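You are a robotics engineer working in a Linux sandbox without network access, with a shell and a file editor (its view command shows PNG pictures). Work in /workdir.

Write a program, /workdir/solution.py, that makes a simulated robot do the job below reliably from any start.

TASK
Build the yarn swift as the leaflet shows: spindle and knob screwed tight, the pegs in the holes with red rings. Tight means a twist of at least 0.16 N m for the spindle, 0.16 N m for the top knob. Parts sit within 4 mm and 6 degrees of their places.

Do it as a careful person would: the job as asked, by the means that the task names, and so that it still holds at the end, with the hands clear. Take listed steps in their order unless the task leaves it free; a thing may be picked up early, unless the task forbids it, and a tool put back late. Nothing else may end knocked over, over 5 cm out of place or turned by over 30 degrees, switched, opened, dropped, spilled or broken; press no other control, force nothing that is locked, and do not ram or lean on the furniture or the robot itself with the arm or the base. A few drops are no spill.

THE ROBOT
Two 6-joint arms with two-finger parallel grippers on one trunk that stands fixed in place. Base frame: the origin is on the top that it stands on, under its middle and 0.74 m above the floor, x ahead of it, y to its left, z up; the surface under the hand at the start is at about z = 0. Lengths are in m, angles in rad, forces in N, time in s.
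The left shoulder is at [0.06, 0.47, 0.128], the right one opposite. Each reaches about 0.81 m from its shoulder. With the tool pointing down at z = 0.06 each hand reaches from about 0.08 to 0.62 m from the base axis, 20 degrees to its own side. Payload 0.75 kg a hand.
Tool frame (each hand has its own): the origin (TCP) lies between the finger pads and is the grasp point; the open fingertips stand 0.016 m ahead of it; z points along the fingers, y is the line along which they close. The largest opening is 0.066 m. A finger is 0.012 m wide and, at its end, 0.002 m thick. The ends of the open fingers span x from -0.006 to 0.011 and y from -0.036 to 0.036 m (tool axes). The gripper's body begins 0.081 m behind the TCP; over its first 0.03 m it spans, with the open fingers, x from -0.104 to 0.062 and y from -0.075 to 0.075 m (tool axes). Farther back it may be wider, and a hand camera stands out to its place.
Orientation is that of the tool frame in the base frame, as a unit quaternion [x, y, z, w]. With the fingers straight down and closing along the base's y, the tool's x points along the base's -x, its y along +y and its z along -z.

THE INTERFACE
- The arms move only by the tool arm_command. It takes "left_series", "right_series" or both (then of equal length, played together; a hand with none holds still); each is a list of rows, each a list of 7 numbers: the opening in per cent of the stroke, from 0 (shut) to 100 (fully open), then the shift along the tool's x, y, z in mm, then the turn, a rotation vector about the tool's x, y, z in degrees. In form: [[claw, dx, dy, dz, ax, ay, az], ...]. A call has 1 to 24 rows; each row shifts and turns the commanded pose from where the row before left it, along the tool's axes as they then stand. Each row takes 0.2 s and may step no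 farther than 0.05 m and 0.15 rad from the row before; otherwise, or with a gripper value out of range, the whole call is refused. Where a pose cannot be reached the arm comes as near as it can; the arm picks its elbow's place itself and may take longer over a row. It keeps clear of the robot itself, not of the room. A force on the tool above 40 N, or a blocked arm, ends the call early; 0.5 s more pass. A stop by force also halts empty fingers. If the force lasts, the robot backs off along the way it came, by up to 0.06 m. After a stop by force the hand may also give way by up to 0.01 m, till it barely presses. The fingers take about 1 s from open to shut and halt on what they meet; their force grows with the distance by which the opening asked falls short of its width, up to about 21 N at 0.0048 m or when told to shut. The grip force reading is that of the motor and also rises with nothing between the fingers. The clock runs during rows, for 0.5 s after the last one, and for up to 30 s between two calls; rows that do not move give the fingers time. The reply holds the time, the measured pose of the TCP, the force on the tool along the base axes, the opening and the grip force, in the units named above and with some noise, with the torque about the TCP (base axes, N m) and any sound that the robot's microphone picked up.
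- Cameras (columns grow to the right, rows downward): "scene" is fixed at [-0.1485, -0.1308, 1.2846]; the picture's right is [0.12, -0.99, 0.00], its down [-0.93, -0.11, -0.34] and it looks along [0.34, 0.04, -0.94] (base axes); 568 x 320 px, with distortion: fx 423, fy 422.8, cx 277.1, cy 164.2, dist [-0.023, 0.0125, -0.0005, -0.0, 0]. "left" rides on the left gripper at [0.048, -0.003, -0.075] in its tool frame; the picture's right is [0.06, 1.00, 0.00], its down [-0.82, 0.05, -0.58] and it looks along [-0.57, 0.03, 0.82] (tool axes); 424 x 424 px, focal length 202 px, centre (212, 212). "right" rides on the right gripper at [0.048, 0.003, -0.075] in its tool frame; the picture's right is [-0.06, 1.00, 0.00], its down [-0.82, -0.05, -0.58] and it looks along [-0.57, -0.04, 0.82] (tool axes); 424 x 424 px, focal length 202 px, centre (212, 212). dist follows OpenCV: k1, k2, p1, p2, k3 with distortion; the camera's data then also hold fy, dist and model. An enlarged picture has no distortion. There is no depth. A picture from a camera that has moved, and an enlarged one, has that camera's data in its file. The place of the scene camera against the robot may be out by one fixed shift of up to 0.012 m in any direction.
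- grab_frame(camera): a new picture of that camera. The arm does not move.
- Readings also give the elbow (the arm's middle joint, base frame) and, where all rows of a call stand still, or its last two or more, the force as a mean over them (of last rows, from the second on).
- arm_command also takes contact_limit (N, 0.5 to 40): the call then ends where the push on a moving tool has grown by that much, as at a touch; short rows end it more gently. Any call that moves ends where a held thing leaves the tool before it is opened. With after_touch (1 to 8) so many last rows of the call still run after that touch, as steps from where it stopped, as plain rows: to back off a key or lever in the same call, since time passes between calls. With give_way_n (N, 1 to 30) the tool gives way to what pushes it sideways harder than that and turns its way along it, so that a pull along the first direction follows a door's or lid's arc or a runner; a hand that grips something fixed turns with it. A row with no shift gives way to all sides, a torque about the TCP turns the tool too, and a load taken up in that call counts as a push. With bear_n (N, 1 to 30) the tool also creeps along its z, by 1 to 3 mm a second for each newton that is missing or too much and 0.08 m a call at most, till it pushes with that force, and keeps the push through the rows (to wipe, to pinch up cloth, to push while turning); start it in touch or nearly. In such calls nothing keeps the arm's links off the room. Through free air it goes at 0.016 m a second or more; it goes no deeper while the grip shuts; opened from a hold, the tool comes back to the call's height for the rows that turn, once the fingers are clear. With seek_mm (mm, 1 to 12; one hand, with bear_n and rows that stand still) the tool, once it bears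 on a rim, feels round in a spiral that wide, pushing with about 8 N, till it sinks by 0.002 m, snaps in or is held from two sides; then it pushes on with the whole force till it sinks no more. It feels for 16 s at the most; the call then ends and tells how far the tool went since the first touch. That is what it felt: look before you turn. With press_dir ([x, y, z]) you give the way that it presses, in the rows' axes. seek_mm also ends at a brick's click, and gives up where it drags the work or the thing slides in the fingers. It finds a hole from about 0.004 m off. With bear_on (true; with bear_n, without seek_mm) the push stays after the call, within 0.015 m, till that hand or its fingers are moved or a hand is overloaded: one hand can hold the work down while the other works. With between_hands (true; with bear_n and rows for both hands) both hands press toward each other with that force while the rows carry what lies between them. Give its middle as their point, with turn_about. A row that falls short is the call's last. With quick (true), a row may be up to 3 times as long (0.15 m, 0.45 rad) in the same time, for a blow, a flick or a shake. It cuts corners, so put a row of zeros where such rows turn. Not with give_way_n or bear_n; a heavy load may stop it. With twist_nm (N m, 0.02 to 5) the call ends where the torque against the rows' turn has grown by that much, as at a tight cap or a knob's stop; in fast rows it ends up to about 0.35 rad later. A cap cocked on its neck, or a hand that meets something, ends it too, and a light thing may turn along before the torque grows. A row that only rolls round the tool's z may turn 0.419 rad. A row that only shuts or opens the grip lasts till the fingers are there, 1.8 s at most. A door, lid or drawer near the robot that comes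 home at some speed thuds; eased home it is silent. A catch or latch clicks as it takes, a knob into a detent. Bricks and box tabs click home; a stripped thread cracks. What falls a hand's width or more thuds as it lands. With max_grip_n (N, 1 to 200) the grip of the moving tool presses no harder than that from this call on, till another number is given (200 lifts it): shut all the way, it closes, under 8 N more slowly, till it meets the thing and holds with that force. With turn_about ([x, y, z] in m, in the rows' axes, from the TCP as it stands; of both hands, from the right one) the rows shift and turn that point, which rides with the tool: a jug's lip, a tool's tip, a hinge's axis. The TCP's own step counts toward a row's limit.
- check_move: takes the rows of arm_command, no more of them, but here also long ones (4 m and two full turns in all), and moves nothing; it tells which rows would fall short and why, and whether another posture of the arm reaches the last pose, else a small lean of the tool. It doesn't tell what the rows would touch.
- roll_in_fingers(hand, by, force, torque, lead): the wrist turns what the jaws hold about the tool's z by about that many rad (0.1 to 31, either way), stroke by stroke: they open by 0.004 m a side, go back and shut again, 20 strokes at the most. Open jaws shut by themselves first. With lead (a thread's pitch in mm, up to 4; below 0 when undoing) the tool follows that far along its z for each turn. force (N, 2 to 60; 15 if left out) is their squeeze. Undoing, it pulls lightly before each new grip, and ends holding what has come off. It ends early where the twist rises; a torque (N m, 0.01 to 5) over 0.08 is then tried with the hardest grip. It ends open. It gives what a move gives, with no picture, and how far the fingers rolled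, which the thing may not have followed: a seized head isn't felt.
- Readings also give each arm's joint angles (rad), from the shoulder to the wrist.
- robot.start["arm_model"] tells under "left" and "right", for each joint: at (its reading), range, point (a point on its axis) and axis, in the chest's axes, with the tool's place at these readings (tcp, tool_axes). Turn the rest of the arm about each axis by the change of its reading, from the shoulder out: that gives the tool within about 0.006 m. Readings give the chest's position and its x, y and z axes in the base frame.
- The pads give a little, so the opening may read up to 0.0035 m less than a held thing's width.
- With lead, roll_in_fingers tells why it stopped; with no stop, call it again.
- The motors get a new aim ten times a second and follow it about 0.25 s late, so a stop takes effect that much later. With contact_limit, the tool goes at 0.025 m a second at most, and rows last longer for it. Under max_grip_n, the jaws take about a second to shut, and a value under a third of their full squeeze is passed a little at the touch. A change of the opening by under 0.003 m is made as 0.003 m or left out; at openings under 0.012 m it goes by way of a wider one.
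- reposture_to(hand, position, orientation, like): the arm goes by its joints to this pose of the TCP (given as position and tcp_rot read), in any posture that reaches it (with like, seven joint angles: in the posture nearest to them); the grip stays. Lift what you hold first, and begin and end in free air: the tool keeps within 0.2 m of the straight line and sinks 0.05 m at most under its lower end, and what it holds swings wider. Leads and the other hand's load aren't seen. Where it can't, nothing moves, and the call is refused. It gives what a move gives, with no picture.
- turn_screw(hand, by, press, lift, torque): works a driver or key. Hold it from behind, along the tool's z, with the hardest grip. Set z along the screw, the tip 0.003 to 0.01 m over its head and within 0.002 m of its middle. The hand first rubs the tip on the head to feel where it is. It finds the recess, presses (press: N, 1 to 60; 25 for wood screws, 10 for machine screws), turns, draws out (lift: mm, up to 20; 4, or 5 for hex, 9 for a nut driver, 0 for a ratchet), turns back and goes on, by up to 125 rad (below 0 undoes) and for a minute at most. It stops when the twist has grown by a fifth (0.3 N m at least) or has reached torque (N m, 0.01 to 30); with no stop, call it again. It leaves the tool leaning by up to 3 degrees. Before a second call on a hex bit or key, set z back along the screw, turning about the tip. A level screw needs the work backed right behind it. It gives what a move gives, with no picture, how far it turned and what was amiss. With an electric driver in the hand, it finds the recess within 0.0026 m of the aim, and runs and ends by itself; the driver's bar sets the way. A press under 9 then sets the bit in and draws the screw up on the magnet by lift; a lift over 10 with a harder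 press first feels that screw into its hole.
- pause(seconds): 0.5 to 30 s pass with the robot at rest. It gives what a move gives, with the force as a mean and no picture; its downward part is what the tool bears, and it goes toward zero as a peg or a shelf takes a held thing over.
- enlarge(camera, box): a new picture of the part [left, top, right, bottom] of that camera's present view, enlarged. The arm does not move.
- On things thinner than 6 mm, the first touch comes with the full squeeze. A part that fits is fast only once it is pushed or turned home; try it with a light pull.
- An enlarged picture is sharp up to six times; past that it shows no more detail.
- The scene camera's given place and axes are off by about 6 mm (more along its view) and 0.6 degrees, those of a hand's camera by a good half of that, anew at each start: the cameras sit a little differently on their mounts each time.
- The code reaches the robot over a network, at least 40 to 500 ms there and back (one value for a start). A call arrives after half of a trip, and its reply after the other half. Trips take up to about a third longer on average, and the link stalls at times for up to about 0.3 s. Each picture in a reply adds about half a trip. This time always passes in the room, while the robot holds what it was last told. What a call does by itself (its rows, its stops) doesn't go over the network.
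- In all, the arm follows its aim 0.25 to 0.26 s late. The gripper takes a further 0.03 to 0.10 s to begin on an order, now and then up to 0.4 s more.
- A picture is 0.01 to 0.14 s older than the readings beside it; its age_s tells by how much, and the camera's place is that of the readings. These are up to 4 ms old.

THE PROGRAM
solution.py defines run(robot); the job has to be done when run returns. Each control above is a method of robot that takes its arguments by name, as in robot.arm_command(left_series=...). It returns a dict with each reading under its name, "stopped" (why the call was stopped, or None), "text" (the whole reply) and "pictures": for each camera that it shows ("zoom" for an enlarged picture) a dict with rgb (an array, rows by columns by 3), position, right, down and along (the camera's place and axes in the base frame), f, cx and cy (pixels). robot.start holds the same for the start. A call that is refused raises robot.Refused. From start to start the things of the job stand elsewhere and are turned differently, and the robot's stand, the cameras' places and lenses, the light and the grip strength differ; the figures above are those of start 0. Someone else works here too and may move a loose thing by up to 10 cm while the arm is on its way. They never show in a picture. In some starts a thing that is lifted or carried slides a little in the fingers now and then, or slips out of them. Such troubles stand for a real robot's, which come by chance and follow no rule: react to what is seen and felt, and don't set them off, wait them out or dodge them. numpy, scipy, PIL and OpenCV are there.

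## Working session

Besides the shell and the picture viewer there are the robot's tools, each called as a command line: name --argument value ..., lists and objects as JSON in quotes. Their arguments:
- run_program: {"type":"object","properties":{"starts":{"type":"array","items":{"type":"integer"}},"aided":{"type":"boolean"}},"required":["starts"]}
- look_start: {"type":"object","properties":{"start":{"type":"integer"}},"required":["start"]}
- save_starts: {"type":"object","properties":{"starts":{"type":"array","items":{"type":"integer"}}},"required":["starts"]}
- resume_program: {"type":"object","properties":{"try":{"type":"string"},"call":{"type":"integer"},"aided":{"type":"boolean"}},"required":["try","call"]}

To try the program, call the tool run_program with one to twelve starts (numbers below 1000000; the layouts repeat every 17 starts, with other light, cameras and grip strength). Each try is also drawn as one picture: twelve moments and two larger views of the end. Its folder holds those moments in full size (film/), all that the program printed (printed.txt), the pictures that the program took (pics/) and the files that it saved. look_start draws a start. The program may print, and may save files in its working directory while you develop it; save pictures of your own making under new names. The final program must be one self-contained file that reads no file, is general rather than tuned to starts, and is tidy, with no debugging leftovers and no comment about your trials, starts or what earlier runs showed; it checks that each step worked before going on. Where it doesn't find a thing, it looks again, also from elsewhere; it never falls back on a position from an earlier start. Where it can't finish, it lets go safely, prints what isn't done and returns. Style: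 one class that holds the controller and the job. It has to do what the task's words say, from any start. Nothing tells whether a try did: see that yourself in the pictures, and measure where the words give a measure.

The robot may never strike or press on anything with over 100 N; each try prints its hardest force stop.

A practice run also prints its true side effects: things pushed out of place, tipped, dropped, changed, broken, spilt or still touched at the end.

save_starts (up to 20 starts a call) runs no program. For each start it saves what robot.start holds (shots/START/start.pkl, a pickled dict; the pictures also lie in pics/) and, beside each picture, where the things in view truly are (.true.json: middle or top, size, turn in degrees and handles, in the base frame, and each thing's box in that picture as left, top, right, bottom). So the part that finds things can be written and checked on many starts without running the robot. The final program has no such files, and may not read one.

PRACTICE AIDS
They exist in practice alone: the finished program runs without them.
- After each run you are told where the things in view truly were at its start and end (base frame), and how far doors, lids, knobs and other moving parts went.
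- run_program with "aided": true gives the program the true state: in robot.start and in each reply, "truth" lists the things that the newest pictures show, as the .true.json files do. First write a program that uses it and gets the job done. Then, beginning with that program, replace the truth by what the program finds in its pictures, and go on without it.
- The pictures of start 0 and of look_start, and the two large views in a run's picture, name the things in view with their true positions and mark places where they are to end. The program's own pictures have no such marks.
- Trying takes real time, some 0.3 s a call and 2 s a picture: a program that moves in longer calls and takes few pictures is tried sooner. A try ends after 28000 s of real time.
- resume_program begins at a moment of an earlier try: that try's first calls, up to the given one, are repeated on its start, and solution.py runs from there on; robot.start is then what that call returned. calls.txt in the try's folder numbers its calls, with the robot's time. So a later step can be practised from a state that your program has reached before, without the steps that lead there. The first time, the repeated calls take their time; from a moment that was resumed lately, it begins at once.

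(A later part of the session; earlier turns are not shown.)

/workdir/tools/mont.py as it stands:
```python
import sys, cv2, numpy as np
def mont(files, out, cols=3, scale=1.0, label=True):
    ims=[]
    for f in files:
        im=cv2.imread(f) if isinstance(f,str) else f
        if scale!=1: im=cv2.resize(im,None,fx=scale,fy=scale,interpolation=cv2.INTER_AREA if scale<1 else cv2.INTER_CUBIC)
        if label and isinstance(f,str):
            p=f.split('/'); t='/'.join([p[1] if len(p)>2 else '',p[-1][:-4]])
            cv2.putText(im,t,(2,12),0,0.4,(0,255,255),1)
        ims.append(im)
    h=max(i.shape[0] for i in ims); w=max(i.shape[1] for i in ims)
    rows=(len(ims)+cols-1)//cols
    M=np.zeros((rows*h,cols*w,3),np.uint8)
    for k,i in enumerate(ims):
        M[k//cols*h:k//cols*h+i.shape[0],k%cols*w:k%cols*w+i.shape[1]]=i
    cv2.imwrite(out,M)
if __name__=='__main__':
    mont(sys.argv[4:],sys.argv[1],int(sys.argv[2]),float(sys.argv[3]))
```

```bash
cd /workdir; python3 - <<'EOF'
import pickle, numpy as np
from scipy.spatial.transform import Rotation as Ro
np.set_printoptions(precision=3,suppress=True,linewidth=200)
for s in range(17):
    d=pickle.load(open(f'shots/{s}/start.pkl','rb'))
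    P=d['pictures']
    print(s, 'sc',P['scene']['position'],P['scene']['f'],P['scene']['rgb'].shape[:2],P['scene'].get('model'), np.round(P['scene'].get('dist',[0]),2), '| L',np.array(d['left_position']),'R',np.array(d['right_position']), d['arm_model']['left']['point'][1], d['chest position'])
    for h in ['left','right']:
        R=Ro.from_quat(d[h+'_tcp_rot']).as_matrix(); c=P[h]
        print('     ',h,R.T@(c['position']-np.array(d[h+'_position'])), R.T@c['along'], R.T@c['right'], c['f'],c['cx'],c['cy'],c['rgb'].shape[:2],c.get('dist'), R[:,2],R[:,0]) if s<4 or c.get('dist') is not None else None
EOF
pip list 2>/dev/null | head -30; which gcc g++ cc; python3 tools/mont.py view/a.png 4 1 runs/003_start0/pics/00[1-9]*.png
```

```text
0 sc [-0.148 -0.131  1.285] 423.0 (320, 568) radial [-0.02  0.01 -0.   -0.    0.  ] | L [0.288 0.022 0.241] R [ 0.359 -0.213  0.221] [0.06, 0.47, 0.0] [-0.0001, 0.0, 0.1282]
      left [ 0.048 -0.002 -0.076] [-0.573  0.035  0.819] [0.062 0.998 0.   ] 202.2 212.0 212.0 (424, 424) None [-0.01   0.022 -1.   ] [-1.     0.008  0.01 ]
      right [ 0.049  0.003 -0.074] [-0.573 -0.034  0.819] [-0.06   0.998 -0.   ] 202.2 212.0 212.0 (424, 424) None [-0.016 -0.012 -1.   ] [-1.    -0.006  0.016]
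1 sc [-0.22   1.005  1.225] 423.0 (320, 568) radial [-0.02  0.01 -0.   -0.    0.  ] | L [0.281 0.065 0.27 ] R [ 0.345 -0.236  0.254] [0.06, 0.47, 0.0] [-0.0, 0.0, 0.1279]
      left [ 0.048 -0.003 -0.075] [-0.574  0.033  0.818] [0.059 0.998 0.001] 202.2 212.0 212.0 (424, 424) None [-0.012  0.02  -1.   ] [-1.     0.006  0.012]
      right [ 0.048  0.003 -0.074] [-0.573 -0.035  0.818] [-0.06   0.998  0.001] 202.2 212.0 212.0 (424, 424) None [-0.016 -0.014 -1.   ] [-1.    -0.004  0.016]
2 sc [-0.131 -0.375  1.307] 423.0 (320, 568) radial [-0.02  0.01 -0.   -0.    0.  ] | L [0.287 0.019 0.218] R [ 0.356 -0.284  0.279] [0.06, 0.47, 0.0] [-0.0, 0.0, 0.128]
      left [ 0.048 -0.003 -0.075] [-0.575  0.033  0.818] [0.057 0.998 0.   ] 202.2 212.0 212.0 (424, 424) None [-0.01   0.022 -1.   ] [-1.     0.008  0.01 ]
      right [ 0.048  0.002 -0.074] [-0.576 -0.033  0.817] [-0.061  0.998 -0.003] 202.2 212.0 212.0 (424, 424) None [-0.018 -0.01  -1.   ] [-1.    -0.004  0.018]
3 sc [-0.181 -0.098  0.983] 423.0 (320, 568) radial [-0.02  0.01 -0.   -0.    0.  ] | L [0.339 0.094 0.218] R [ 0.353 -0.223  0.22 ] [0.06, 0.47, 0.0] [-0.0, -0.0, 0.1278]
      left [ 0.048 -0.003 -0.075] [-0.572  0.033  0.819] [ 0.058  0.998 -0.   ] 202.2 212.0 212.0 (424, 424) None [-0.014  0.018 -1.   ] [-1.     0.006  0.014]
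      right [ 0.048  0.002 -0.074] [-0.573 -0.034  0.819] [-0.059  0.998  0.   ] 202.2 212.0 212.0 (424, 424) None [-0.016 -0.01  -1.   ] [-1.    -0.004  0.016]
4 sc [-0.07  -0.298  0.949] 411.6 (320, 568) radial [-0.02  0.01 -0.   -0.    0.  ] | L [0.287 0.003 0.217] R [ 0.325 -0.329  0.244] [0.06, 0.47, 0.0] [0.0001, 0.0, 0.1279]
5 sc [ 0.048 -0.018  1.008] 334.9 (320, 568) radial [-0.02  0.01 -0.   -0.    0.  ] | L [0.344 0.074 0.218] R [ 0.3   -0.187  0.267] [0.06, 0.47, 0.0] [0.0001, 0.0001, 0.1281]
6 sc [-0.004 -0.161  1.034] 368.7 (320, 568) radial [-0.02  0.01 -0.   -0.    0.  ] | L [0.334 0.115 0.218] R [ 0.316 -0.156  0.219] [0.06, 0.47, 0.0] [0.0, -0.0, 0.1278]
7 sc [0.084 0.169 0.985] 374.3 (320, 568) radial [-0.02  0.01 -0.   -0.    0.  ] | L [0.352 0.029 0.215] R [ 0.294 -0.197  0.304] [0.06, 0.47, 0.0] [-0.0001, -0.0, 0.1279]
8 sc [ 0.109 -0.224  1.002] 347.6 (320, 568) radial [-0.02  0.01 -0.   -0.    0.  ] | L [0.348 0.052 0.218] R [ 0.362 -0.207  0.22 ] [0.06, 0.47, 0.0] [0.0, -0.0001, 0.128]
9 sc [-0.143  0.281  0.871] 346.9 (320, 568) radial [-0.02  0.01 -0.   -0.    0.  ] | L [0.346 0.066 0.218] R [ 0.345 -0.236  0.248] [0.06, 0.47, 0.0] [0.0001, 0.0, 0.1278]
10 sc [-0.123 -0.194  1.279] 423.0 (320, 568) radial [-0.02  0.01 -0.   -0.    0.  ] | L [0.326 0.136 0.244] R [ 0.275 -0.083  0.268] [0.06, 0.47, 0.0] [0.0002, 0.0, 0.1278]
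11 sc [0.039 0.185 0.965] 291.2 (320, 568) radial [-0.02  0.01 -0.   -0.    0.  ] | L [0.343 0.081 0.219] R [ 0.321 -0.145  0.22 ] [0.06, 0.47, 0.0] [-0.0001, 0.0, 0.128]
12 sc [-0.536  0.794  1.371] 423.0 (320, 568) radial [-0.02  0.01 -0.   -0.    0.  ] | L [0.33  0.125 0.219] R [ 0.325 -0.136  0.22 ] [0.06, 0.47, 0.0] [-0.0001, -0.0001, 0.128]
13 sc [-0.004  0.074  1.122] 421.4 (320, 568) radial [-0.02  0.01 -0.   -0.    0.  ] | L [0.395 0.472 0.202] R [ 0.287 -0.431  0.311] [0.06, 0.47, 0.0] [0.0, 0.0001, 0.128]
14 sc [ 0.075 -0.055  1.033] 416.0 (320, 568) radial [-0.02  0.01 -0.   -0.    0.  ] | L [0.339 0.098 0.219] R [ 0.287 -0.208  0.301] [0.06, 0.47, 0.0] [-0.0002, -0.0001, 0.128]
15 sc [-0.068 -0.039  1.125] 423.0 (320, 568) radial [-0.02  0.01 -0.   -0.    0.  ] | L [0.396 0.469 0.273] R [ 0.281 -0.42   0.28 ] [0.06, 0.47, 0.0] [-0.0, 0.0, 0.1281]
16 sc [0.037 0.029 1.025] 388.3 (320, 568) radial [-0.02  0.01 -0.   -0.    0.  ] | L [0.284 0.049 0.267] R [ 0.271 -0.228  0.321] [0.06, 0.47, 0.0] [-0.0001, -0.0002, 0.128]which: no gcc in (/usr/local/sbin:/usr/local/bin:/usr/sbin:/usr/bin:/sbin:/bin)
which: no g++ in (/usr/local/sbin:/usr/local/bin:/usr/sbin:/usr/bin:/sbin:/bin)
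which: no cc in (/usr/local/sbin:/usr/local/bin:/usr/sbin:/usr/bin:/sbin:/bin)
[ WARN:0@0.014] global loadsave.cpp:275 findDecoder imread_('runs/003_start0/pics/00[1-9]*.png'): can't open/read file: check file path/integrity
Traceback (most recent call last):
  File "/workdir/tools/mont.py", line 18, in <module>
    mont(sys.argv[4:],sys.argv[1],int(sys.argv[2]),float(sys.argv[3]))
    ~~~~^^^^^^^^^^^^^^^^^^^^^^^^^^^^^^^^^^^^^^^^^^^^^^^^^^^^^^^^^^^^^^
  File "/workdir/tools/mont.py", line 11, in mont
    h=max(i.shape[0] for i in ims); w=max(i.shape[1] for i in ims)
  File "/workdir/tools/mont.py", line 11, in <genexpr>
    h=max(i.shape[0] for i in ims); w=max(i.shape[1] for i in ims)
          ^^^^^^^
AttributeError: 'NoneType' object has no attribute 'shape'
```

View /workdir/view/a.png

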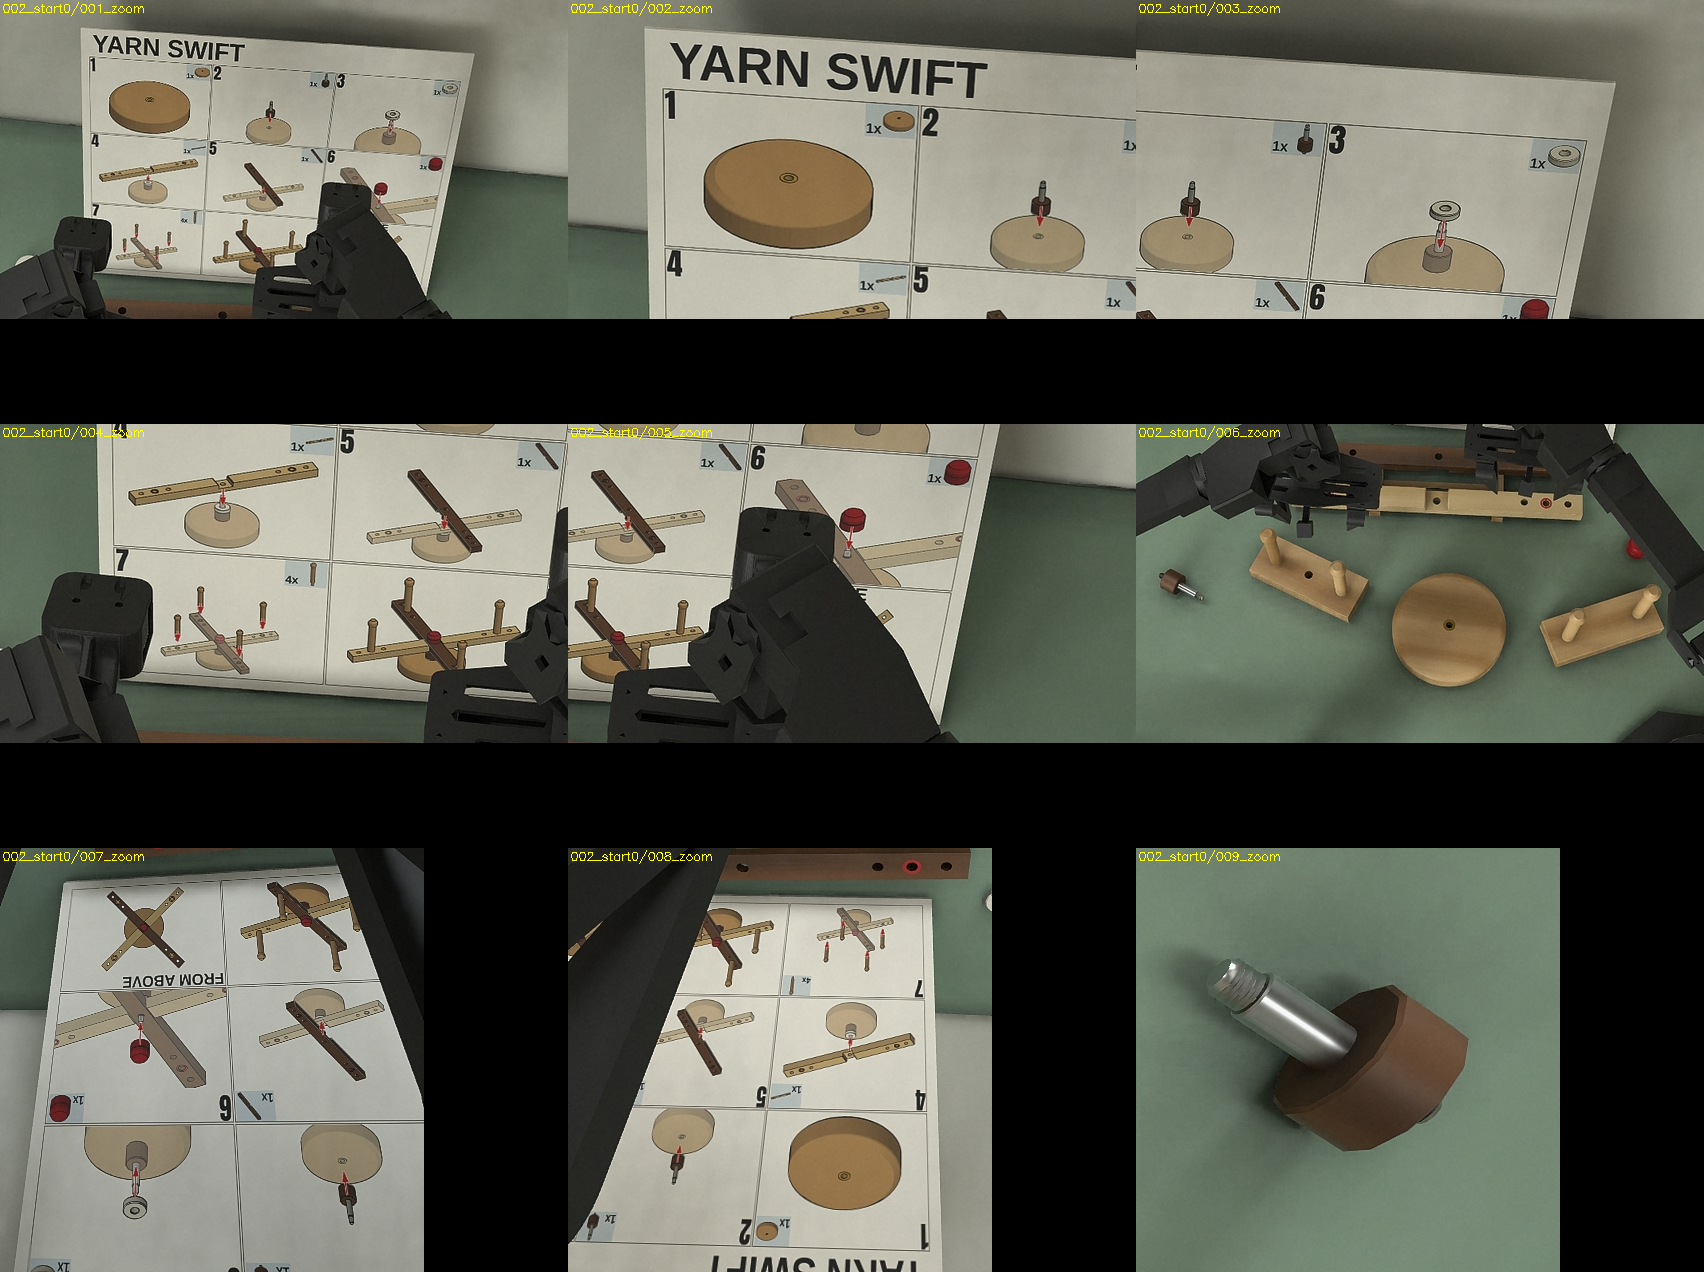

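save_starts --starts '[17,18,19,21,24,30,31,34,35,36]'

```text
shots/17: start.pkl, pics/000_scene.true.json, pics/000_right.true.json, pics/000_left.true.json
shots/18: start.pkl, pics/000_scene.true.json, pics/000_right.true.json, pics/000_left.true.json
shots/19: start.pkl, pics/000_scene.true.json, pics/000_right.true.json, pics/000_left.true.json
shots/21: start.pkl, pics/000_scene.true.json, pics/000_right.true.json, pics/000_left.true.json
shots/24: start.pkl, pics/000_scene.true.json, pics/000_right.true.json, pics/000_left.true.json
shots/30: start.pkl, pics/000_scene.true.json, pics/000_right.true.json, pics/000_left.true.json
shots/31: start.pkl, pics/000_scene.true.json, pics/000_right.true.json, pics/000_left.true.json
shots/34: start.pkl, pics/000_scene.true.json, pics/000_right.true.json, pics/000_left.true.json
shots/35: start.pkl, pics/000_scene.true.json, pics/000_right.true.json, pics/000_left.true.json
shots/36: start.pkl, pics/000_scene.true.json, pics/000_right.true.json, pics/000_left.true.json
```

```bash
cd /workdir; ls runs/003_start0/pics | grep png | tr '\n' ' '; python3 tools/mont.py view/a.png 4 1 $(ls runs/003_start0/pics/*.png | tail -4); python3 - <<'EOF'
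import pickle, numpy as np, json
np.set_printoptions(precision=3,suppress=True,linewidth=200)
for s in [0,17,34,1,18,35,2,19,36,4,21,7,24,13,30,14,31]:
    d=pickle.load(open(f'/workdir/shots/{s}/start.pkl','rb'))
    T={}
    for c in ['scene','right','left']:
        for t in json.load(open(f'/workdir/shots/{s}/pics/000_{c}.true.json'))['things']:
            T[t['name']]=t
    print(s,d['pictures']['scene']['position'],np.array(d['left_position']),*[ (T[n]['centre'],T[n]['tilt']) if n in T else None for n in ['swift foot','thick washer','pale arm','dark arm']])
EOF
```

```text
000_left.png 000_right.png 000_scene.png 074_right.png 075_zoom.png 080_right.png 082_right.png 0 [-0.148 -0.131  1.285] [0.288 0.022 0.241] ([0.237, -0.147, 0.017], 0) ([0.53, 0.14, 0.004], 0) ([0.417, -0.111, 0.021], 0) ([0.481, -0.106, 0.021], 0)
17 [ 0.042 -0.802  1.085] [0.284 0.053 0.271] ([0.237, -0.147, 0.017], 0) ([0.53, 0.14, 0.004], 0) ([0.417, -0.111, 0.021], 0) ([0.481, -0.106, 0.021], 0)
34 [ 0.133 -0.024  0.999] [0.353 0.03  0.213] ([0.237, -0.147, 0.017], 0) ([0.53, 0.14, 0.004], 0) ([0.417, -0.111, 0.021], 0) ([0.481, -0.106, 0.021], 0)
1 [-0.22   1.005  1.225] [0.281 0.065 0.27 ] ([0.269, -0.144, 0.017], 0) ([0.099, -0.085, 0.004], 0) ([0.426, -0.11, 0.021], 0) ([0.487, -0.342, 0.016], 2)
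18 [-0.055 -0.04   1.01 ] [0.342 0.083 0.218] ([0.269, -0.144, 0.017], 0) ([0.099, -0.085, 0.004], 0) ([0.426, -0.11, 0.021], 0) ([0.488, -0.342, 0.016], 2)
35 [ 0.089 -0.327  1.05 ] [0.343 0.082 0.246] ([0.269, -0.144, 0.017], 0) ([0.099, -0.085, 0.004], 0) ([0.426, -0.11, 0.021], 0) ([0.487, -0.342, 0.016], 2)
2 [-0.131 -0.375  1.307] [0.287 0.019 0.218] ([0.221, -0.179, 0.017], 0) ([0.439, 0.036, 0.004], 0) ([0.412, -0.023, 0.015], 29) ([0.503, -0.112, 0.021], 0)
19 [-0.075 -0.109  0.973] [0.35  0.037 0.218] ([0.221, -0.179, 0.017], 0) ([0.439, 0.036, 0.004], 0) ([0.412, -0.023, 0.015], 29) ([0.503, -0.112, 0.021], 0)
36 [ 0.063 -0.155  1.02 ] [0.343 0.079 0.219] ([0.221, -0.179, 0.017], 0) ([0.439, 0.036, 0.004], 0) ([0.412, -0.023, 0.015], 29) ([0.503, -0.112, 0.021], 0)
4 [-0.07  -0.298  0.949] [0.287 0.003 0.217] ([0.196, -0.141, 0.017], 0) ([0.399, 0.0, 0.004], 0) ([0.335, -0.15, 0.021], 0) ([0.399, -0.15, 0.021], 0)
21 [-0.27  -0.043  1.266] [0.348 0.051 0.218] ([0.196, -0.141, 0.017], 0) ([0.399, 0.0, 0.004], 0) ([0.335, -0.15, 0.021], 0) ([0.399, -0.15, 0.021], 0)
7 [0.084 0.169 0.985] [0.352 0.029 0.215] ([0.188, -0.125, 0.017], 0) None ([0.399, -0.111, 0.021], 0) ([0.462, -0.112, 0.021], 0)
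24 [ 0.061 -0.104  1.007] [0.287 0.03  0.256] ([0.188, -0.125, 0.017], 0) ([0.279, 0.287, 0.004], 0) ([0.399, -0.111, 0.021], 0) ([0.462, -0.112, 0.021], 0)
13 [-0.004  0.074  1.122] [0.395 0.472 0.202] ([0.292, -0.251, 0.017], 0) ([0.182, 0.088, 0.004], 0) ([0.431, -0.257, 0.021], 0) ([0.495, -0.26, 0.021], 0)
30 [ 0.128 -0.213  1.015] [ 0.288 -0.004  0.221] ([0.292, -0.251, 0.017], 0) ([0.182, 0.088, 0.004], 0) ([0.431, -0.257, 0.021], 0) ([0.495, -0.26, 0.021], 0)
14 [ 0.075 -0.055  1.033] [0.339 0.098 0.219] ([0.196, -0.1, 0.017], 0) ([0.473, 0.217, 0.004], 0) ([0.369, -0.12, 0.021], 0) ([0.47, -0.046, 0.015], 90)
31 [-0.124  0.238  1.302] [0.34  0.093 0.219] ([0.196, -0.1, 0.017], 0) ([0.474, 0.216, 0.004], 0) ([0.369, -0.12, 0.021], 0) ([0.47, -0.046, 0.015], 90)
```

View /workdir/view/a.png

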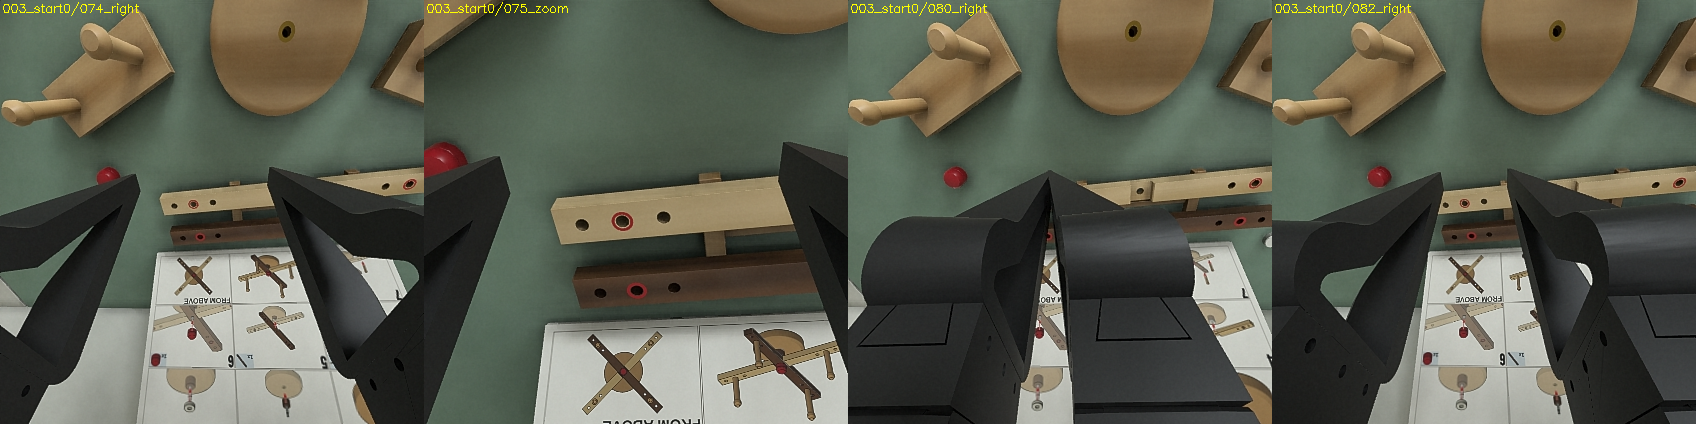

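```bash
cd /workdir; df -h . | tail -1; mkdir -p dev; cat > dev/base.py <<'EOF'
import numpy as np, pickle, time, cv2
from scipy.spatial.transform import Rotation as Ro
SIDE={'left':1,'right':-1}
def rz(a): c,s=np.cos(a),np.sin(a); return np.array([[c,-s,0],[s,c,0],[0,0,1.]])
def ry(a): c,s=np.cos(a),np.sin(a); return np.array([[c,0,s],[0,1.,0],[-s,0,c]])
def rx(a): c,s=np.cos(a),np.sin(a); return np.array([[1.,0,0],[0,c,-s],[0,s,c]])
def pose(R,p): T=np.eye(4); T[:3,:3]=R; T[:3,3]=p; return T
def down(p,yaw=0,tilt=0,roll=0): return pose(rz(np.radians(yaw))@ry(np.pi-np.radians(tilt))@rx(np.radians(roll)),p)
L1,A1,L2,L3=0.3059,0.1959,0.3,0.1997
LO=np.array([-3.054,-1.815,0.035,-3.054,-1.83,-3.054]); HI=np.array([3.054,1.2217,3.106,3.054,2.199,3.054])
def sh(h): return np.array([0.06,0.47*SIDE[h],0.128])
def fk(h,c):
    R=rz(c[0]); e=sh(h)+R@ry(c[1]+A1)[:,2]*L1; R=R@ry(c[1]+c[2]); w=e+R[:,2]*L2
    R=R@rz(c[3])@ry(c[4])@rz(c[5]); return pose(R,w+R[:,2]*L3)
def ik(h,T):
    w=T[:3,3]-L3*T[:3,2]-sh(h); hd=np.arctan2(w[1],w[0]); r=np.hypot(w[0],w[1]); d=np.hypot(r,w[2])
    if d>L1+L2: return None
    a=np.arctan2(r,w[2])-np.arccos((L1**2+d*d-L2**2)/(2*L1*d)); b=np.pi-np.arccos((L1**2+L2**2-d*d)/(2*L1*L2))
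    M=(rz(hd)@ry(a+b)).T@T[:3,:3]
    return np.array([hd,a-A1,b+A1,np.arctan2(M[1,2],M[0,2]),np.arccos(M[2,2]),np.arctan2(M[2,1],-M[2,0])])
def canon(h,q):
    q=np.array(q)[[0,1,3,4,5,6]]; return q*np.array([-1,1,1,-1,1,-1]) if h=='left' else q
def rpose(r,h): return pose(Ro.from_quat(r[h+'_tcp_rot']).as_matrix(),r[h+'_position'])
class Log:
    def __init__(s,robot): s.r=robot; s.start=robot.start; s.Refused=robot.Refused; s.f=open('log.pkl','wb'); s.tag=''; s.put('start',{},robot.start,0)
    def put(s,n,k,r,dt):
        r=dict(r); r['pictures']={c:{**p,'rgb':cv2.imencode('.png',p['rgb'],[cv2.IMWRITE_PNG_COMPRESSION,1])[1]} for c,p in r.get('pictures',{}).items()}
        pickle.dump((n,k,r,dt,s.tag),s.f); s.f.flush()
    def __getattr__(s,n):
        def f(**k):
            t=time.time(); r=getattr(s.r,n)(**k); s.put(n,k,r,time.time()-t); return r
        return f
def load(d):
    out=[]
    with open(d+'/log.pkl','rb') as f:
        while True:
            try: e=pickle.load(f)
            except Exception: break
            for p in e[2]['pictures'].values(): p['rgb']=cv2.imdecode(p['rgb'],1)
            out.append(e)
    return out
class Bot:
    def __init__(s,robot):
        s.r=Log(robot); s.last=robot.start; s.cmd={h:rpose(s.last,h) for h in SIDE}; s.claw={h:100 for h in SIDE}
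    def rows(s,h,Ts):
        out=[]
        for T in Ts:
            D=np.linalg.inv(s.cmd[h])@T; s.cmd[h]=T
            out.append([s.claw[h],*map(float,D[:3,3]*1000),*map(float,Ro.from_matrix(D[:3,:3]).as_rotvec(degrees=True))])
        return out
    def path(s,h,T,step=0.04,rot=0.13):
        A=s.cmd[h]; a,b=ik(h,A),ik(h,T)
        assert b is not None and (b>LO).all() and (b<HI).all(),(T,b)
        n=int(np.ceil(max(np.linalg.norm(T[:3,3]-A[:3,3])/step,np.abs(a-b).sum()/rot/1.3,1)))
        while True:
            Ts=[pose(fk(h,a+(b-a)*t)[:3,:3],A[:3,3]*(1-t)+T[:3,3]*t) for t in np.arange(1,n+1)/n]
            if max(Ro.from_matrix(P[:3,:3].T@Q[:3,:3]).magnitude() for P,Q in zip([A]+Ts,Ts))<0.145: return Ts
            n+=1
    def move(s,h,T,step=0.04,**k):
        rows=s.rows(h,s.path(h,T,step))
        for i in range(0,len(rows),24):
            s.last=s.r.arm_command(**{h+'_series':rows[i:i+24]},**k)
            if s.last['stopped']: print('STOP',s.last['stopped']); break
        return s.last
    def grip(s,h,c,**k):
        s.claw[h]=c; s.last=s.r.arm_command(**{h+'_series':[[c,0,0,0,0,0,0]]},**k); return s.last
    def still(s,h,n=1,**k):
        s.last=s.r.arm_command(**{h+'_series':[[s.claw[h],0,0,0,0,0,0]]*n},**k); return s.last
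    def pic(s,c): return s.r.grab_frame(camera=c)['pictures'][c]
    def zoom(s,c,box): return s.r.enlarge(camera=c,box=[int(b) for b in box])['pictures']['zoom']
EOF
cat > solution.py <<'EOF'
import sys; sys.path.insert(0,'/workdir/dev')
from base import *
def run(robot):
    b=Bot(robot); rng=np.random.default_rng(1)
    park={'left':down([0.2,0.5,0.28],0),'right':down([0.2,-0.55,0.28],0)}
    park={'left':down([0.32,0.45,0.28],0),'right':down([0.32,-0.55,0.28],0)}
    b.move('left',park['left']); b.move('right',park['right']); b.pic('scene')
    b.zoom('scene',[142,80,426,240])
    for h in ['right','left']:
        n=0
        while n<(30 if h=='right' else 22):
            p=np.array([rng.uniform(0.15,0.38),rng.uniform(-0.4,0.08) if h=='right' else rng.uniform(-0.12,0.3),rng.uniform(0.16,0.26)])
            hd=np.degrees(np.arctan2(p[1]-0.47*SIDE[h],p[0]-0.06))
            T=down(p,hd+rng.uniform(-120,120),rng.uniform(-35,20)*(n%2),rng.uniform(-20,20)*(n%2))
            c=ik(h,T)
            if c is None or (c<LO+.1).any() or (c>HI-.1).any() or c[2]<0.45 or np.hypot(p[0],p[1])<0.2: continue
            if np.abs(c-ik(h,b.cmd[h])).max()>1.3: continue
            n+=1
            b.move(h,T); b.still(h); b.pic(h)
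            print(h,np.round(c,2),np.round(canon(h,b.last[h+'_joint angles'])-c,4),np.round((np.array(b.last[h+'_position'])-p)*1000,1))
        b.move(h,park[h])
EOF
```

```text
/dev/vda        252G  1.4G   80G   2% /
```

run_program --starts '[0,17,6]'

```text
start 0: the program ran to its end; ended at 322 s after 169 calls; force stops 0; side effects: none; picture: runs/005_start0/film.png
truly, at the start (base frame, m): swift foot middle [0.237, -0.147, 0.017], turned 88.0 degrees; thick washer middle [0.53, 0.14, 0.004], turned -84.0 degrees; pale arm middle [0.417, -0.111, 0.021], turned -86.0 degrees; dark arm middle [0.481, -0.106, 0.021], turned -86.0 degrees; yarn peg middle [0.304, 0.094, 0.061], turned 70.0 degrees; yarn peg middle [0.27, 0.0, 0.061], turned 70.0 degrees; yarn peg middle [0.244, -0.303, 0.061], turned 115.0 degrees; yarn peg middle [0.287, -0.394, 0.061], turned 115.0 degrees; spindle middle [0.253, 0.215, 0.015], turned -112.0 degrees; top knob middle [0.389, -0.392, 0.012], turned -100.0 degrees; spindle rack middle [0.287, 0.047, 0.012], turned -110.0 degrees; arm rest middle [0.449, -0.108, 0.006], turned -86.0 degrees; peg holder middle [0.266, -0.349, 0.012], turned -65.0 degrees; leaflet middle [0.638, -0.136, 0.133], turned -87.0 degrees
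truly, at the end (base frame, m): swift foot middle [0.237, -0.147, 0.017], turned 88.0 degrees; thick washer middle [0.53, 0.14, 0.004], turned -84.0 degrees; pale arm middle [0.417, -0.111, 0.021], turned -86.0 degrees; dark arm middle [0.481, -0.106, 0.021], turned -86.0 degrees; yarn peg middle [0.304, 0.094, 0.061], turned 70.0 degrees; yarn peg middle [0.27, 0.0, 0.061], turned 70.0 degrees; yarn peg middle [0.244, -0.303, 0.061], turned 115.0 degrees; yarn peg middle [0.287, -0.394, 0.061], turned 115.0 degrees; spindle middle [0.253, 0.215, 0.015], turned -112.0 degrees; top knob middle [0.389, -0.392, 0.012], turned -100.0 degrees; eye white middle [0.298, 0.429, 0.006], turned -90.0 degrees; lid frame middle [0.413, 0.455, 0.015], turned -90.0 degrees; iris middle [0.298, 0.53, 0.006], turned 90.0 degrees; frame rest middle [0.413, 0.455, 0.005], turned -90.0 degrees; thumb nut middle [0.503, 0.5, 0.006], turned 90.0 degrees; peg holder middle [0.266, -0.349, 0.012], turned -65.0 degrees
]
right [1.09 0.33 1.13 0.14 2.06 0.91] [-0.0396  0.0634 -0.0986  0.0076  0.0511  0.0057] [19.3  4.7  1.2]
left [-1.25  0.16  1.46  0.    1.51 -0.52] [ 0.0049 -0.015   0.0179 -0.     -0.0065 -0.0084] [0.6 4.1 0.7]
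left [-1.27  0.52  0.99  0.08  2.09 -0.43] [ 0.0061 -0.0101  0.0065  0.0016 -0.0016 -0.0081] [2.5 2.3 2.9]
left [-1.02  0.41  1.08  0.    1.65 -0.87] [ 0.0029 -0.0003  0.015  -0.002  -0.0093  0.0053] [ 0.1  1.5 -4. ]
left [-1.08 -0.21  1.84  0.29  1.4  -0.5 ] [ 0.0094 -0.0019  0.0051 -0.0042 -0.0031 -0.0127] [ 1.   2.1 -1. ]
left [-0.95  0.27  1.3   0.    1.57 -1.75] [-0.0009 -0.0169  0.0224 -0.002  -0.0081  0.0087] [-2.7  3.1  0.4]
left [-0.86 -0.2   2.   -0.19  1.61 -0.89] [ 0.0007 -0.0064  0.0048 -0.006  -0.0117  0.0009] [ 0.1 -1.3 -0. ]
left [-0.87 -0.37  2.09  0.    1.43 -0.9 ] [ 0.0142 -0.0115  0.0071 -0.012  -0.0052  0.0101] [0.  1.8 0.7]
left [-1.27  0.28  1.2   0.15  1.97 -1.86] [ 0.0066 -0.0195  0.0216 -0.0013 -0.0137  0.0067] [1.3 3.9 1.6]
left [-0.86 -0.34  1.83  0.    1.66 -2.06] [-0.0032 -0.0083  0.0082 -0.002  -0.0075  0.0035] [-1.5  0.  -0.2]
left [-0.73 -0.12  1.74  0.2   1.37 -2.14] [ 0.0031 -0.023   0.0272 -0.0167 -0.003   0.0097] [-7.   2.9 -1.3]
left [-0.92 -0.13  1.87  0.    1.4  -1.46] [ 0.0041 -0.0101  0.0024 -0.003  -0.0069 -0.0087] [0.3 0.2 2.2]
left [-0.75 -0.36  1.9  -0.16  1.41 -1.71] [ 0.0079 -0.008   0.0034 -0.0102 -0.0039  0.02  ] [-0.4  0.6  1.2]
left [-1.19  0.62  0.66  0.    1.86 -1.87] [ 0.0055 -0.0174  0.0189  0.002  -0.0042 -0.0009] [1.8 4.1 3.2]
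left [-0.74 -0.28  1.96 -0.53  1.42 -1.18] [ 0.0112 -0.0012  0.0028 -0.0069  0.0027  0.0157] [1.3 1.5 0.1]
left [-1.19  0.59  0.82  0.    1.74 -2.07] [ 0.0113 -0.0144  0.0178 -0.005  -0.004   0.0092] [3.5 4.6 1.9]
left [-0.96 -0.02  1.79  0.41  1.48 -1.03] [-0.0011 -0.0009  0.0031 -0.0131 -0.0038  0.001 ] [-2.5 -1.8 -1.6]
left [-0.97 -0.45  2.15  0.    1.45 -1.64] [ 0.0114 -0.0094  0.0134 -0.002  -0.0165  0.0085] [ 1.6  1.7 -1.9]
left [-1.28  0.47  1.07  0.14  1.68 -1.98] [ 0.005  -0.0168  0.0237 -0.0013 -0.0084 -0.001 ] [1.3 4.4 1.1]
left [-0.67  0.03  1.64  0.    1.47 -0.88] [ 0.0039 -0.001   0.0085 -0.01   -0.0081  0.0021] [-0.7 -0.1 -2.6]
left [-1.08  0.13  1.54  0.16  1.67 -1.89] [ 0.007  -0.0211  0.0225 -0.0075 -0.0101  0.0053] [-1.   4.4  0.7]
left [-1.19  0.22  1.3   0.    1.62 -0.77] [ 0.0107 -0.0193  0.0286 -0.     -0.0119 -0.0049] [ 2.2  6.2 -0.3]
left [-0.53 -0.09  1.59 -0.14  1.59  0.53] [ 0.0075  0.0001  0.0126 -0.0146 -0.0065  0.0034] [-0.7  0.5 -2.9]

start 17: the program ran to its end; ended at 278 s after 169 calls; force stops 0; side effects: none; picture: runs/005_start17/film.png
truly, at the start (base frame, m): swift foot middle [0.237, -0.147, 0.017], turned 88.0 degrees; thick washer middle [0.53, 0.14, 0.004], turned -84.0 degrees; pale arm middle [0.417, -0.111, 0.021], turned -86.0 degrees; dark arm middle [0.481, -0.106, 0.021], turned -86.0 degrees; yarn peg middle [0.304, 0.094, 0.061], turned 70.0 degrees; yarn peg middle [0.27, 0.0, 0.061], turned 70.0 degrees; yarn peg middle [0.244, -0.303, 0.061], turned 115.0 degrees; yarn peg middle [0.287, -0.394, 0.061], turned 115.0 degrees; spindle middle [0.253, 0.215, 0.015], turned -112.0 degrees; top knob middle [0.389, -0.392, 0.012], turned -100.0 degrees; spindle rack middle [0.287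, 0.047, 0.012], turned -110.0 degrees; peg holder middle [0.266, -0.349, 0.012], turned -65.0 degrees; arm rest middle [0.449, -0.108, 0.006], turned -86.0 degrees; leaflet middle [0.638, -0.136, 0.133], turned -87.0 degrees
truly, at the end (base frame, m): swift foot middle [0.237, -0.147, 0.017], turned 88.0 degrees; thick washer middle [0.53, 0.14, 0.004], turned -84.0 degrees; pale arm middle [0.417, -0.111, 0.021], turned -86.0 degrees; dark arm middle [0.481, -0.106, 0.021], turned -86.0 degrees; yarn peg middle [0.304, 0.094, 0.061], turned 70.0 degrees; yarn peg middle [0.27, 0.0, 0.061], turned 70.0 degrees; yarn peg middle [0.244, -0.303, 0.061], turned 115.0 degrees; yarn peg middle [0.287, -0.394, 0.061], turned 115.0 degrees; spindle middle [0.253, 0.215, 0.015], turned -112.0 degrees; top knob middle [0.389, -0.392, 0.012], turned -100.0 degrees; eye white middle [0.298, 0.429, 0.006], turned -90.0 degrees; lid frame middle [0.413, 0.455, 0.015], turned -90.0 degrees; iris middle [0.298, 0.53, 0.006], turned 90.0 degrees; frame rest middle [0.413, 0.455, 0.005], turned -90.0 degrees; thumb nut middle [0.503, 0.5, 0.006], turned 90.0 degrees; peg holder middle [0.266, -0.349, 0.012], turned -65.0 degrees
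t [1.09 0.33 1.13 0.14 2.06 0.91] [-0.0326  0.0654 -0.0976  0.0046  0.0471  0.0037] [17.4  5.9  0.3]
left [-1.25  0.16  1.46  0.    1.51 -0.52] [-0.0001 -0.013   0.0109 -0.     -0.0035 -0.0084] [-0.8  2.5  1.7]
left [-1.27  0.52  0.99  0.08  2.09 -0.43] [ 0.0051 -0.0081  0.0055  0.0016 -0.0036 -0.0071] [1.9 1.3 2.2]
left [-1.02  0.41  1.08  0.    1.65 -0.87] [-0.0041  0.0147 -0.008  -0.      0.0047  0.0063] [-0.8 -2.1 -5.3]
left [-1.08 -0.21  1.84  0.29  1.4  -0.5 ] [ 0.0074 -0.0079  0.0081 -0.0062 -0.0061 -0.0037] [ 0.6  1.8 -0.3]
left [-0.95  0.27  1.3   0.    1.57 -1.75] [-0.0029 -0.0139  0.0154 -0.003  -0.0071  0.0107] [-3.   1.5  1. ]
left [-0.86 -0.2   2.   -0.19  1.61 -0.89] [-0.0023  0.0006 -0.0002 -0.001  -0.0047  0.0029] [ 0.2 -1.5 -0.1]
left [-0.87 -0.37  2.09  0.    1.43 -0.9 ] [ 0.0122 -0.0055  0.0051 -0.012  -0.0062  0.0141] [ 0.5  0.4 -0.2]
left [-1.27  0.28  1.2   0.15  1.97 -1.86] [ 0.0036 -0.0115  0.0126 -0.0013 -0.0057  0.0027] [0.7 2.6 0.6]
left [-0.86 -0.34  1.83  0.    1.66 -2.06] [ 0.0048 -0.0103  0.0102 -0.005  -0.0085  0.0095] [-0.5  1.4 -0.6]
left [-0.73 -0.12  1.74  0.2   1.37 -2.14] [ 0.0051 -0.011   0.0112 -0.0147 -0.002   0.0167] [-3.1  1.6 -0.3]
left [-0.92 -0.13  1.87  0.    1.4  -1.46] [ 0.0111 -0.0081  0.0064 -0.005  -0.0069  0.0033] [1.7 2.1 0.7]
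left [-0.75 -0.36  1.9  -0.16  1.41 -1.71] [ 0.0039 -0.004   0.0044 -0.0072 -0.0069  0.018 ] [-0.1  0.2  0. ]
left [-1.19  0.62  0.66  0.    1.86 -1.87] [ 0.0055 -0.0124  0.0169  0.002  -0.0062  0.0021] [2.8 2.9 1.6]
left [-0.74 -0.28  1.96 -0.53  1.42 -1.18] [ 0.0012 -0.0052  0.0018 -0.0009  0.0037  0.0047] [-1.3  0.9  0.7]
left [-1.19  0.59  0.82  0.    1.74 -2.07] [ 0.0023 -0.0154  0.0248  0.002  -0.011   0.0022] [1.2 3.2 0.8]
left [-0.96 -0.02  1.79  0.41  1.48 -1.03] [-0.0031  0.0011  0.0011 -0.0081 -0.0038 -0.001 ] [-1.3 -1.9 -1.8]
left [-0.97 -0.45  2.15  0.    1.45 -1.64] [ 0.0164 -0.0084  0.0064 -0.002  -0.0075  0.0215] [ 2.4  2.2 -0.1]
left [-1.28  0.47  1.07  0.14  1.68 -1.98] [ 0.005  -0.0098  0.0147  0.0007 -0.0034  0.005 ] [1.7 3.4 0.7]
left [-0.67  0.03  1.64  0.    1.47 -0.88] [ 0.0069  0.006   0.0055 -0.01   -0.0041  0.0111] [ 0.3  0.2 -3.6]
left [-1.08  0.13  1.54  0.16  1.67 -1.89] [ 0.011  -0.0191  0.0245 -0.0045 -0.0121  0.0103] [ 0.4  5.7 -0.4]
left [-1.19  0.22  1.3   0.    1.62 -0.77] [ 0.0047 -0.0153  0.0216  0.003  -0.0069 -0.0029] [1.5 5.2 0.1]
left [-0.53 -0.09  1.59 -0.14  1.59  0.53] [ 0.0075  0.0051  0.0056 -0.0116 -0.0025  0.0104] [ 0.8  0.2 -3.3]

start 6: the program ran to its end; ended at 342 s after 168 calls; force stops 0; side effects: none; picture: runs/005_start6/film.png
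truly, at the start (base frame, m): swift foot middle [0.234, -0.088, 0.017], turned -93.0 degrees; thick washer middle [0.535, 0.091, 0.004], turned 118.0 degrees; pale arm middle [0.358, -0.064, 0.021], turned -92.0 degrees; dark arm middle [0.422, -0.066, 0.021], turned -92.0 degrees; yarn peg middle [0.187, 0.191, 0.061], turned 101.0 degrees; yarn peg middle [0.206, 0.093, 0.061], turned 101.0 degrees; yarn peg middle [0.21, -0.269, 0.061], turned 113.0 degrees; yarn peg middle [0.248, -0.361, 0.061], turned 113.0 degrees; spindle middle [0.361, 0.175, 0.015], turned -104.0 degrees; top knob middle [0.368, -0.418, 0.012], turned -24.0 degrees; arm rest middle [0.39, -0.065, 0.006], turned -92.0 degrees; spindle rack middle [0.197, 0.142, 0.012], turned -79.0 degrees; peg holder middle [0.229, -0.315, 0.012], turned -67.0 degrees; leaflet middle [0.586, -0.223, 0.133], turned -92.0 degrees; eye white middle [0.248, 0.479, 0.006], turned -90.0 degrees; lid frame middle [0.363, 0.505, 0.015], turned -90.0 degrees
truly, at the end (base frame, m): swift foot middle [0.234, -0.088, 0.017], turned -93.0 degrees; thick washer middle [0.535, 0.091, 0.004], turned 118.0 degrees; pale arm middle [0.358, -0.064, 0.021], turned -92.0 degrees; dark arm middle [0.422, -0.066, 0.021], turned -92.0 degrees; yarn peg middle [0.187, 0.191, 0.061], turned 101.0 degrees; yarn peg middle [0.206, 0.093, 0.061], turned 101.0 degrees; yarn peg middle [0.21, -0.269, 0.061], turned 113.0 degrees; yarn peg middle [0.248, -0.361, 0.061], turned 113.0 degrees; spindle middle [0.361, 0.175, 0.015], turned -104.0 degrees; top knob middle [0.368, -0.418, 0.012], turned -24.0 degrees; lid frame middle [0.363, 0.505, 0.015], turned -90.0 degrees; frame rest middle [0.363, 0.505, 0.005], turned -90.0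 degrees; eye white middle [0.248, 0.479, 0.006], turned -90.0 degrees; iris middle [0.248, 0.58, 0.006], turned 90.0 degrees; thumb nut middle [0.453, 0.55, 0.006], turned 90.0 degrees; thumb nut middle [0.453, 0.61, 0.006], turned 90.0 degrees
0. ]
right [1.09 0.33 1.13 0.14 2.06 0.91] [-0.0326  0.0614 -0.0956  0.0096  0.0451  0.0037] [16.4  6.   0.9]
left [-1.25  0.16  1.46  0.    1.51 -0.52] [ 0.0029 -0.004   0.0059  0.003   0.0005 -0.0044] [1.8 2.3 0.5]
left [-1.27  0.52  0.99  0.08  2.09 -0.43] [ 0.0051 -0.0031 -0.0005  0.0056  0.0004 -0.0071] [2.6 1.3 1.5]
left [-1.02  0.41  1.08  0.    1.65 -0.87] [-0.0061  0.0187 -0.013   0.002   0.0067 -0.0007] [-0.8 -2.9 -5.2]
left [-1.08 -0.21  1.84  0.29  1.4  -0.5 ] [ 0.0074  0.0061 -0.0079 -0.0002  0.0039 -0.0057] [2.2 0.1 0.4]
left [-0.95  0.27  1.3   0.    1.57 -1.75] [-0.0029 -0.0119  0.0134 -0.     -0.0031  0.0047] [-2.6  1.4  0.9]
left [-0.86 -0.2   2.   -0.19  1.61 -0.89] [-0.0073 -0.0034 -0.0032  0.001  -0.0047 -0.0061] [ 0.1 -2.1  1.5]
left [-0.87 -0.37  2.09  0.    1.43 -0.9 ] [ 0.0042 -0.0005 -0.0029 -0.007  -0.0012  0.0001] [ 0.5 -1.3  1.4]
left [-1.27  0.28  1.2   0.15  1.97 -1.86] [ 0.0036 -0.0055  0.0076  0.0037 -0.0037 -0.0023] [1.7 2.1 0.3]
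left [-0.86 -0.34  1.83  0.    1.66 -2.06] [-0.0102 -0.0013 -0.0038  0.002  -0.0005 -0.0035] [-1.5 -1.7  1.9]
left [-0.73 -0.12  1.74  0.2   1.37 -2.14] [-0.0039 -0.013   0.0132 -0.0077 -0.      0.0047] [-4.9  0.2 -0.7]
left [-0.92 -0.13  1.87  0.    1.4  -1.46] [ 0.0041 -0.0051  0.0014 -0.     -0.0029 -0.0067] [0.8 0.7 1.2]
left [-0.75 -0.36  1.9  -0.16  1.41 -1.71] [-0.0061 -0.002  -0.0006 -0.0022 -0.0039  0.004 ] [-1.  -1.6  1. ]
left [-1.19  0.62  0.66  0.    1.86 -1.87] [ 0.0055  0.0066 -0.0141  0.002   0.0108 -0.0009] [3.  1.3 0.7]
left [-0.74 -0.28  1.96 -0.53  1.42 -1.18] [-0.0028 -0.0012 -0.0002  0.0021 -0.0043 -0.0003] [-0.1 -0.5  0.5]
left [-1.19  0.59  0.82  0.    1.74 -2.07] [ 0.0043 -0.0104  0.0138  0.003  -0.004   0.0042] [2.2 3.3 0.6]
left [-0.96 -0.02  1.79  0.41  1.48 -1.03] [-0.0041  0.0041 -0.0019 -0.0061 -0.0008 -0.005 ] [-1.5 -2.6 -1. ]
left [-0.97 -0.45  2.15  0.    1.45 -1.64] [ 0.0064 -0.0064  0.0014  0.002  -0.0055  0.0035] [1.7 0.8 0.8]
left [-1.28  0.47  1.07  0.14  1.68 -1.98] [ 0.007  -0.0068  0.0097  0.0057 -0.0024  0.003 ] [3.3 3.1 0.7]
left [-0.67  0.03  1.64  0.    1.47 -0.88] [-0.0001  0.006   0.0015 -0.003  -0.0061  0.0001] [ 0.4 -1.5 -2.5]
left [-1.08  0.13  1.54  0.16  1.67 -1.89] [ 0.005  -0.0141  0.0155 -0.0005 -0.0071  0.0053] [0.4 4.  0.2]
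left [-1.19  0.22  1.3   0.    1.62 -0.77] [ 0.0037 -0.0083  0.0136  0.007  -0.0049 -0.0049] [ 2.   3.5 -0.6]
left [-0.53 -0.09  1.59 -0.14  1.59  0.53] [ 0.0045  0.0031  0.0016 -0.0046 -0.0045  0.0044] [ 1.3 -0.5 -1.3]
```

```bash
cd /workdir; ls -la --time-style=full-iso runs/*/log.pkl runs/*/solution.py
```

```text
-rw-r--r-- 1 agent agent      866 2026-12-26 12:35:30.396511996 +0000 runs/002_start0/solution.py
-rw-r--r-- 1 agent agent     1698 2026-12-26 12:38:16.062032574 +0000 runs/003_start0/solution.py
-rw-r--r-- 1 agent agent 14709842 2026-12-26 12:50:24.482329622 +0000 runs/005_start0/log.pkl
-rw-r--r-- 1 agent agent     1206 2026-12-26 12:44:34.463211792 +0000 runs/005_start0/solution.py
-rw-r--r-- 1 agent agent 16427672 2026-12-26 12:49:56.326330886 +0000 runs/005_start17/log.pkl
-rw-r--r-- 1 agent agent     1206 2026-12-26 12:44:38.289648981 +0000 runs/005_start17/solution.py
-rw-r--r-- 1 agent agent 14484876 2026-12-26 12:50:39.286328957 +0000 runs/005_start6/log.pkl
-rw-r--r-- 1 agent agent     1206 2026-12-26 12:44:36.143332797 +0000 runs/005_start6/solution.py
```

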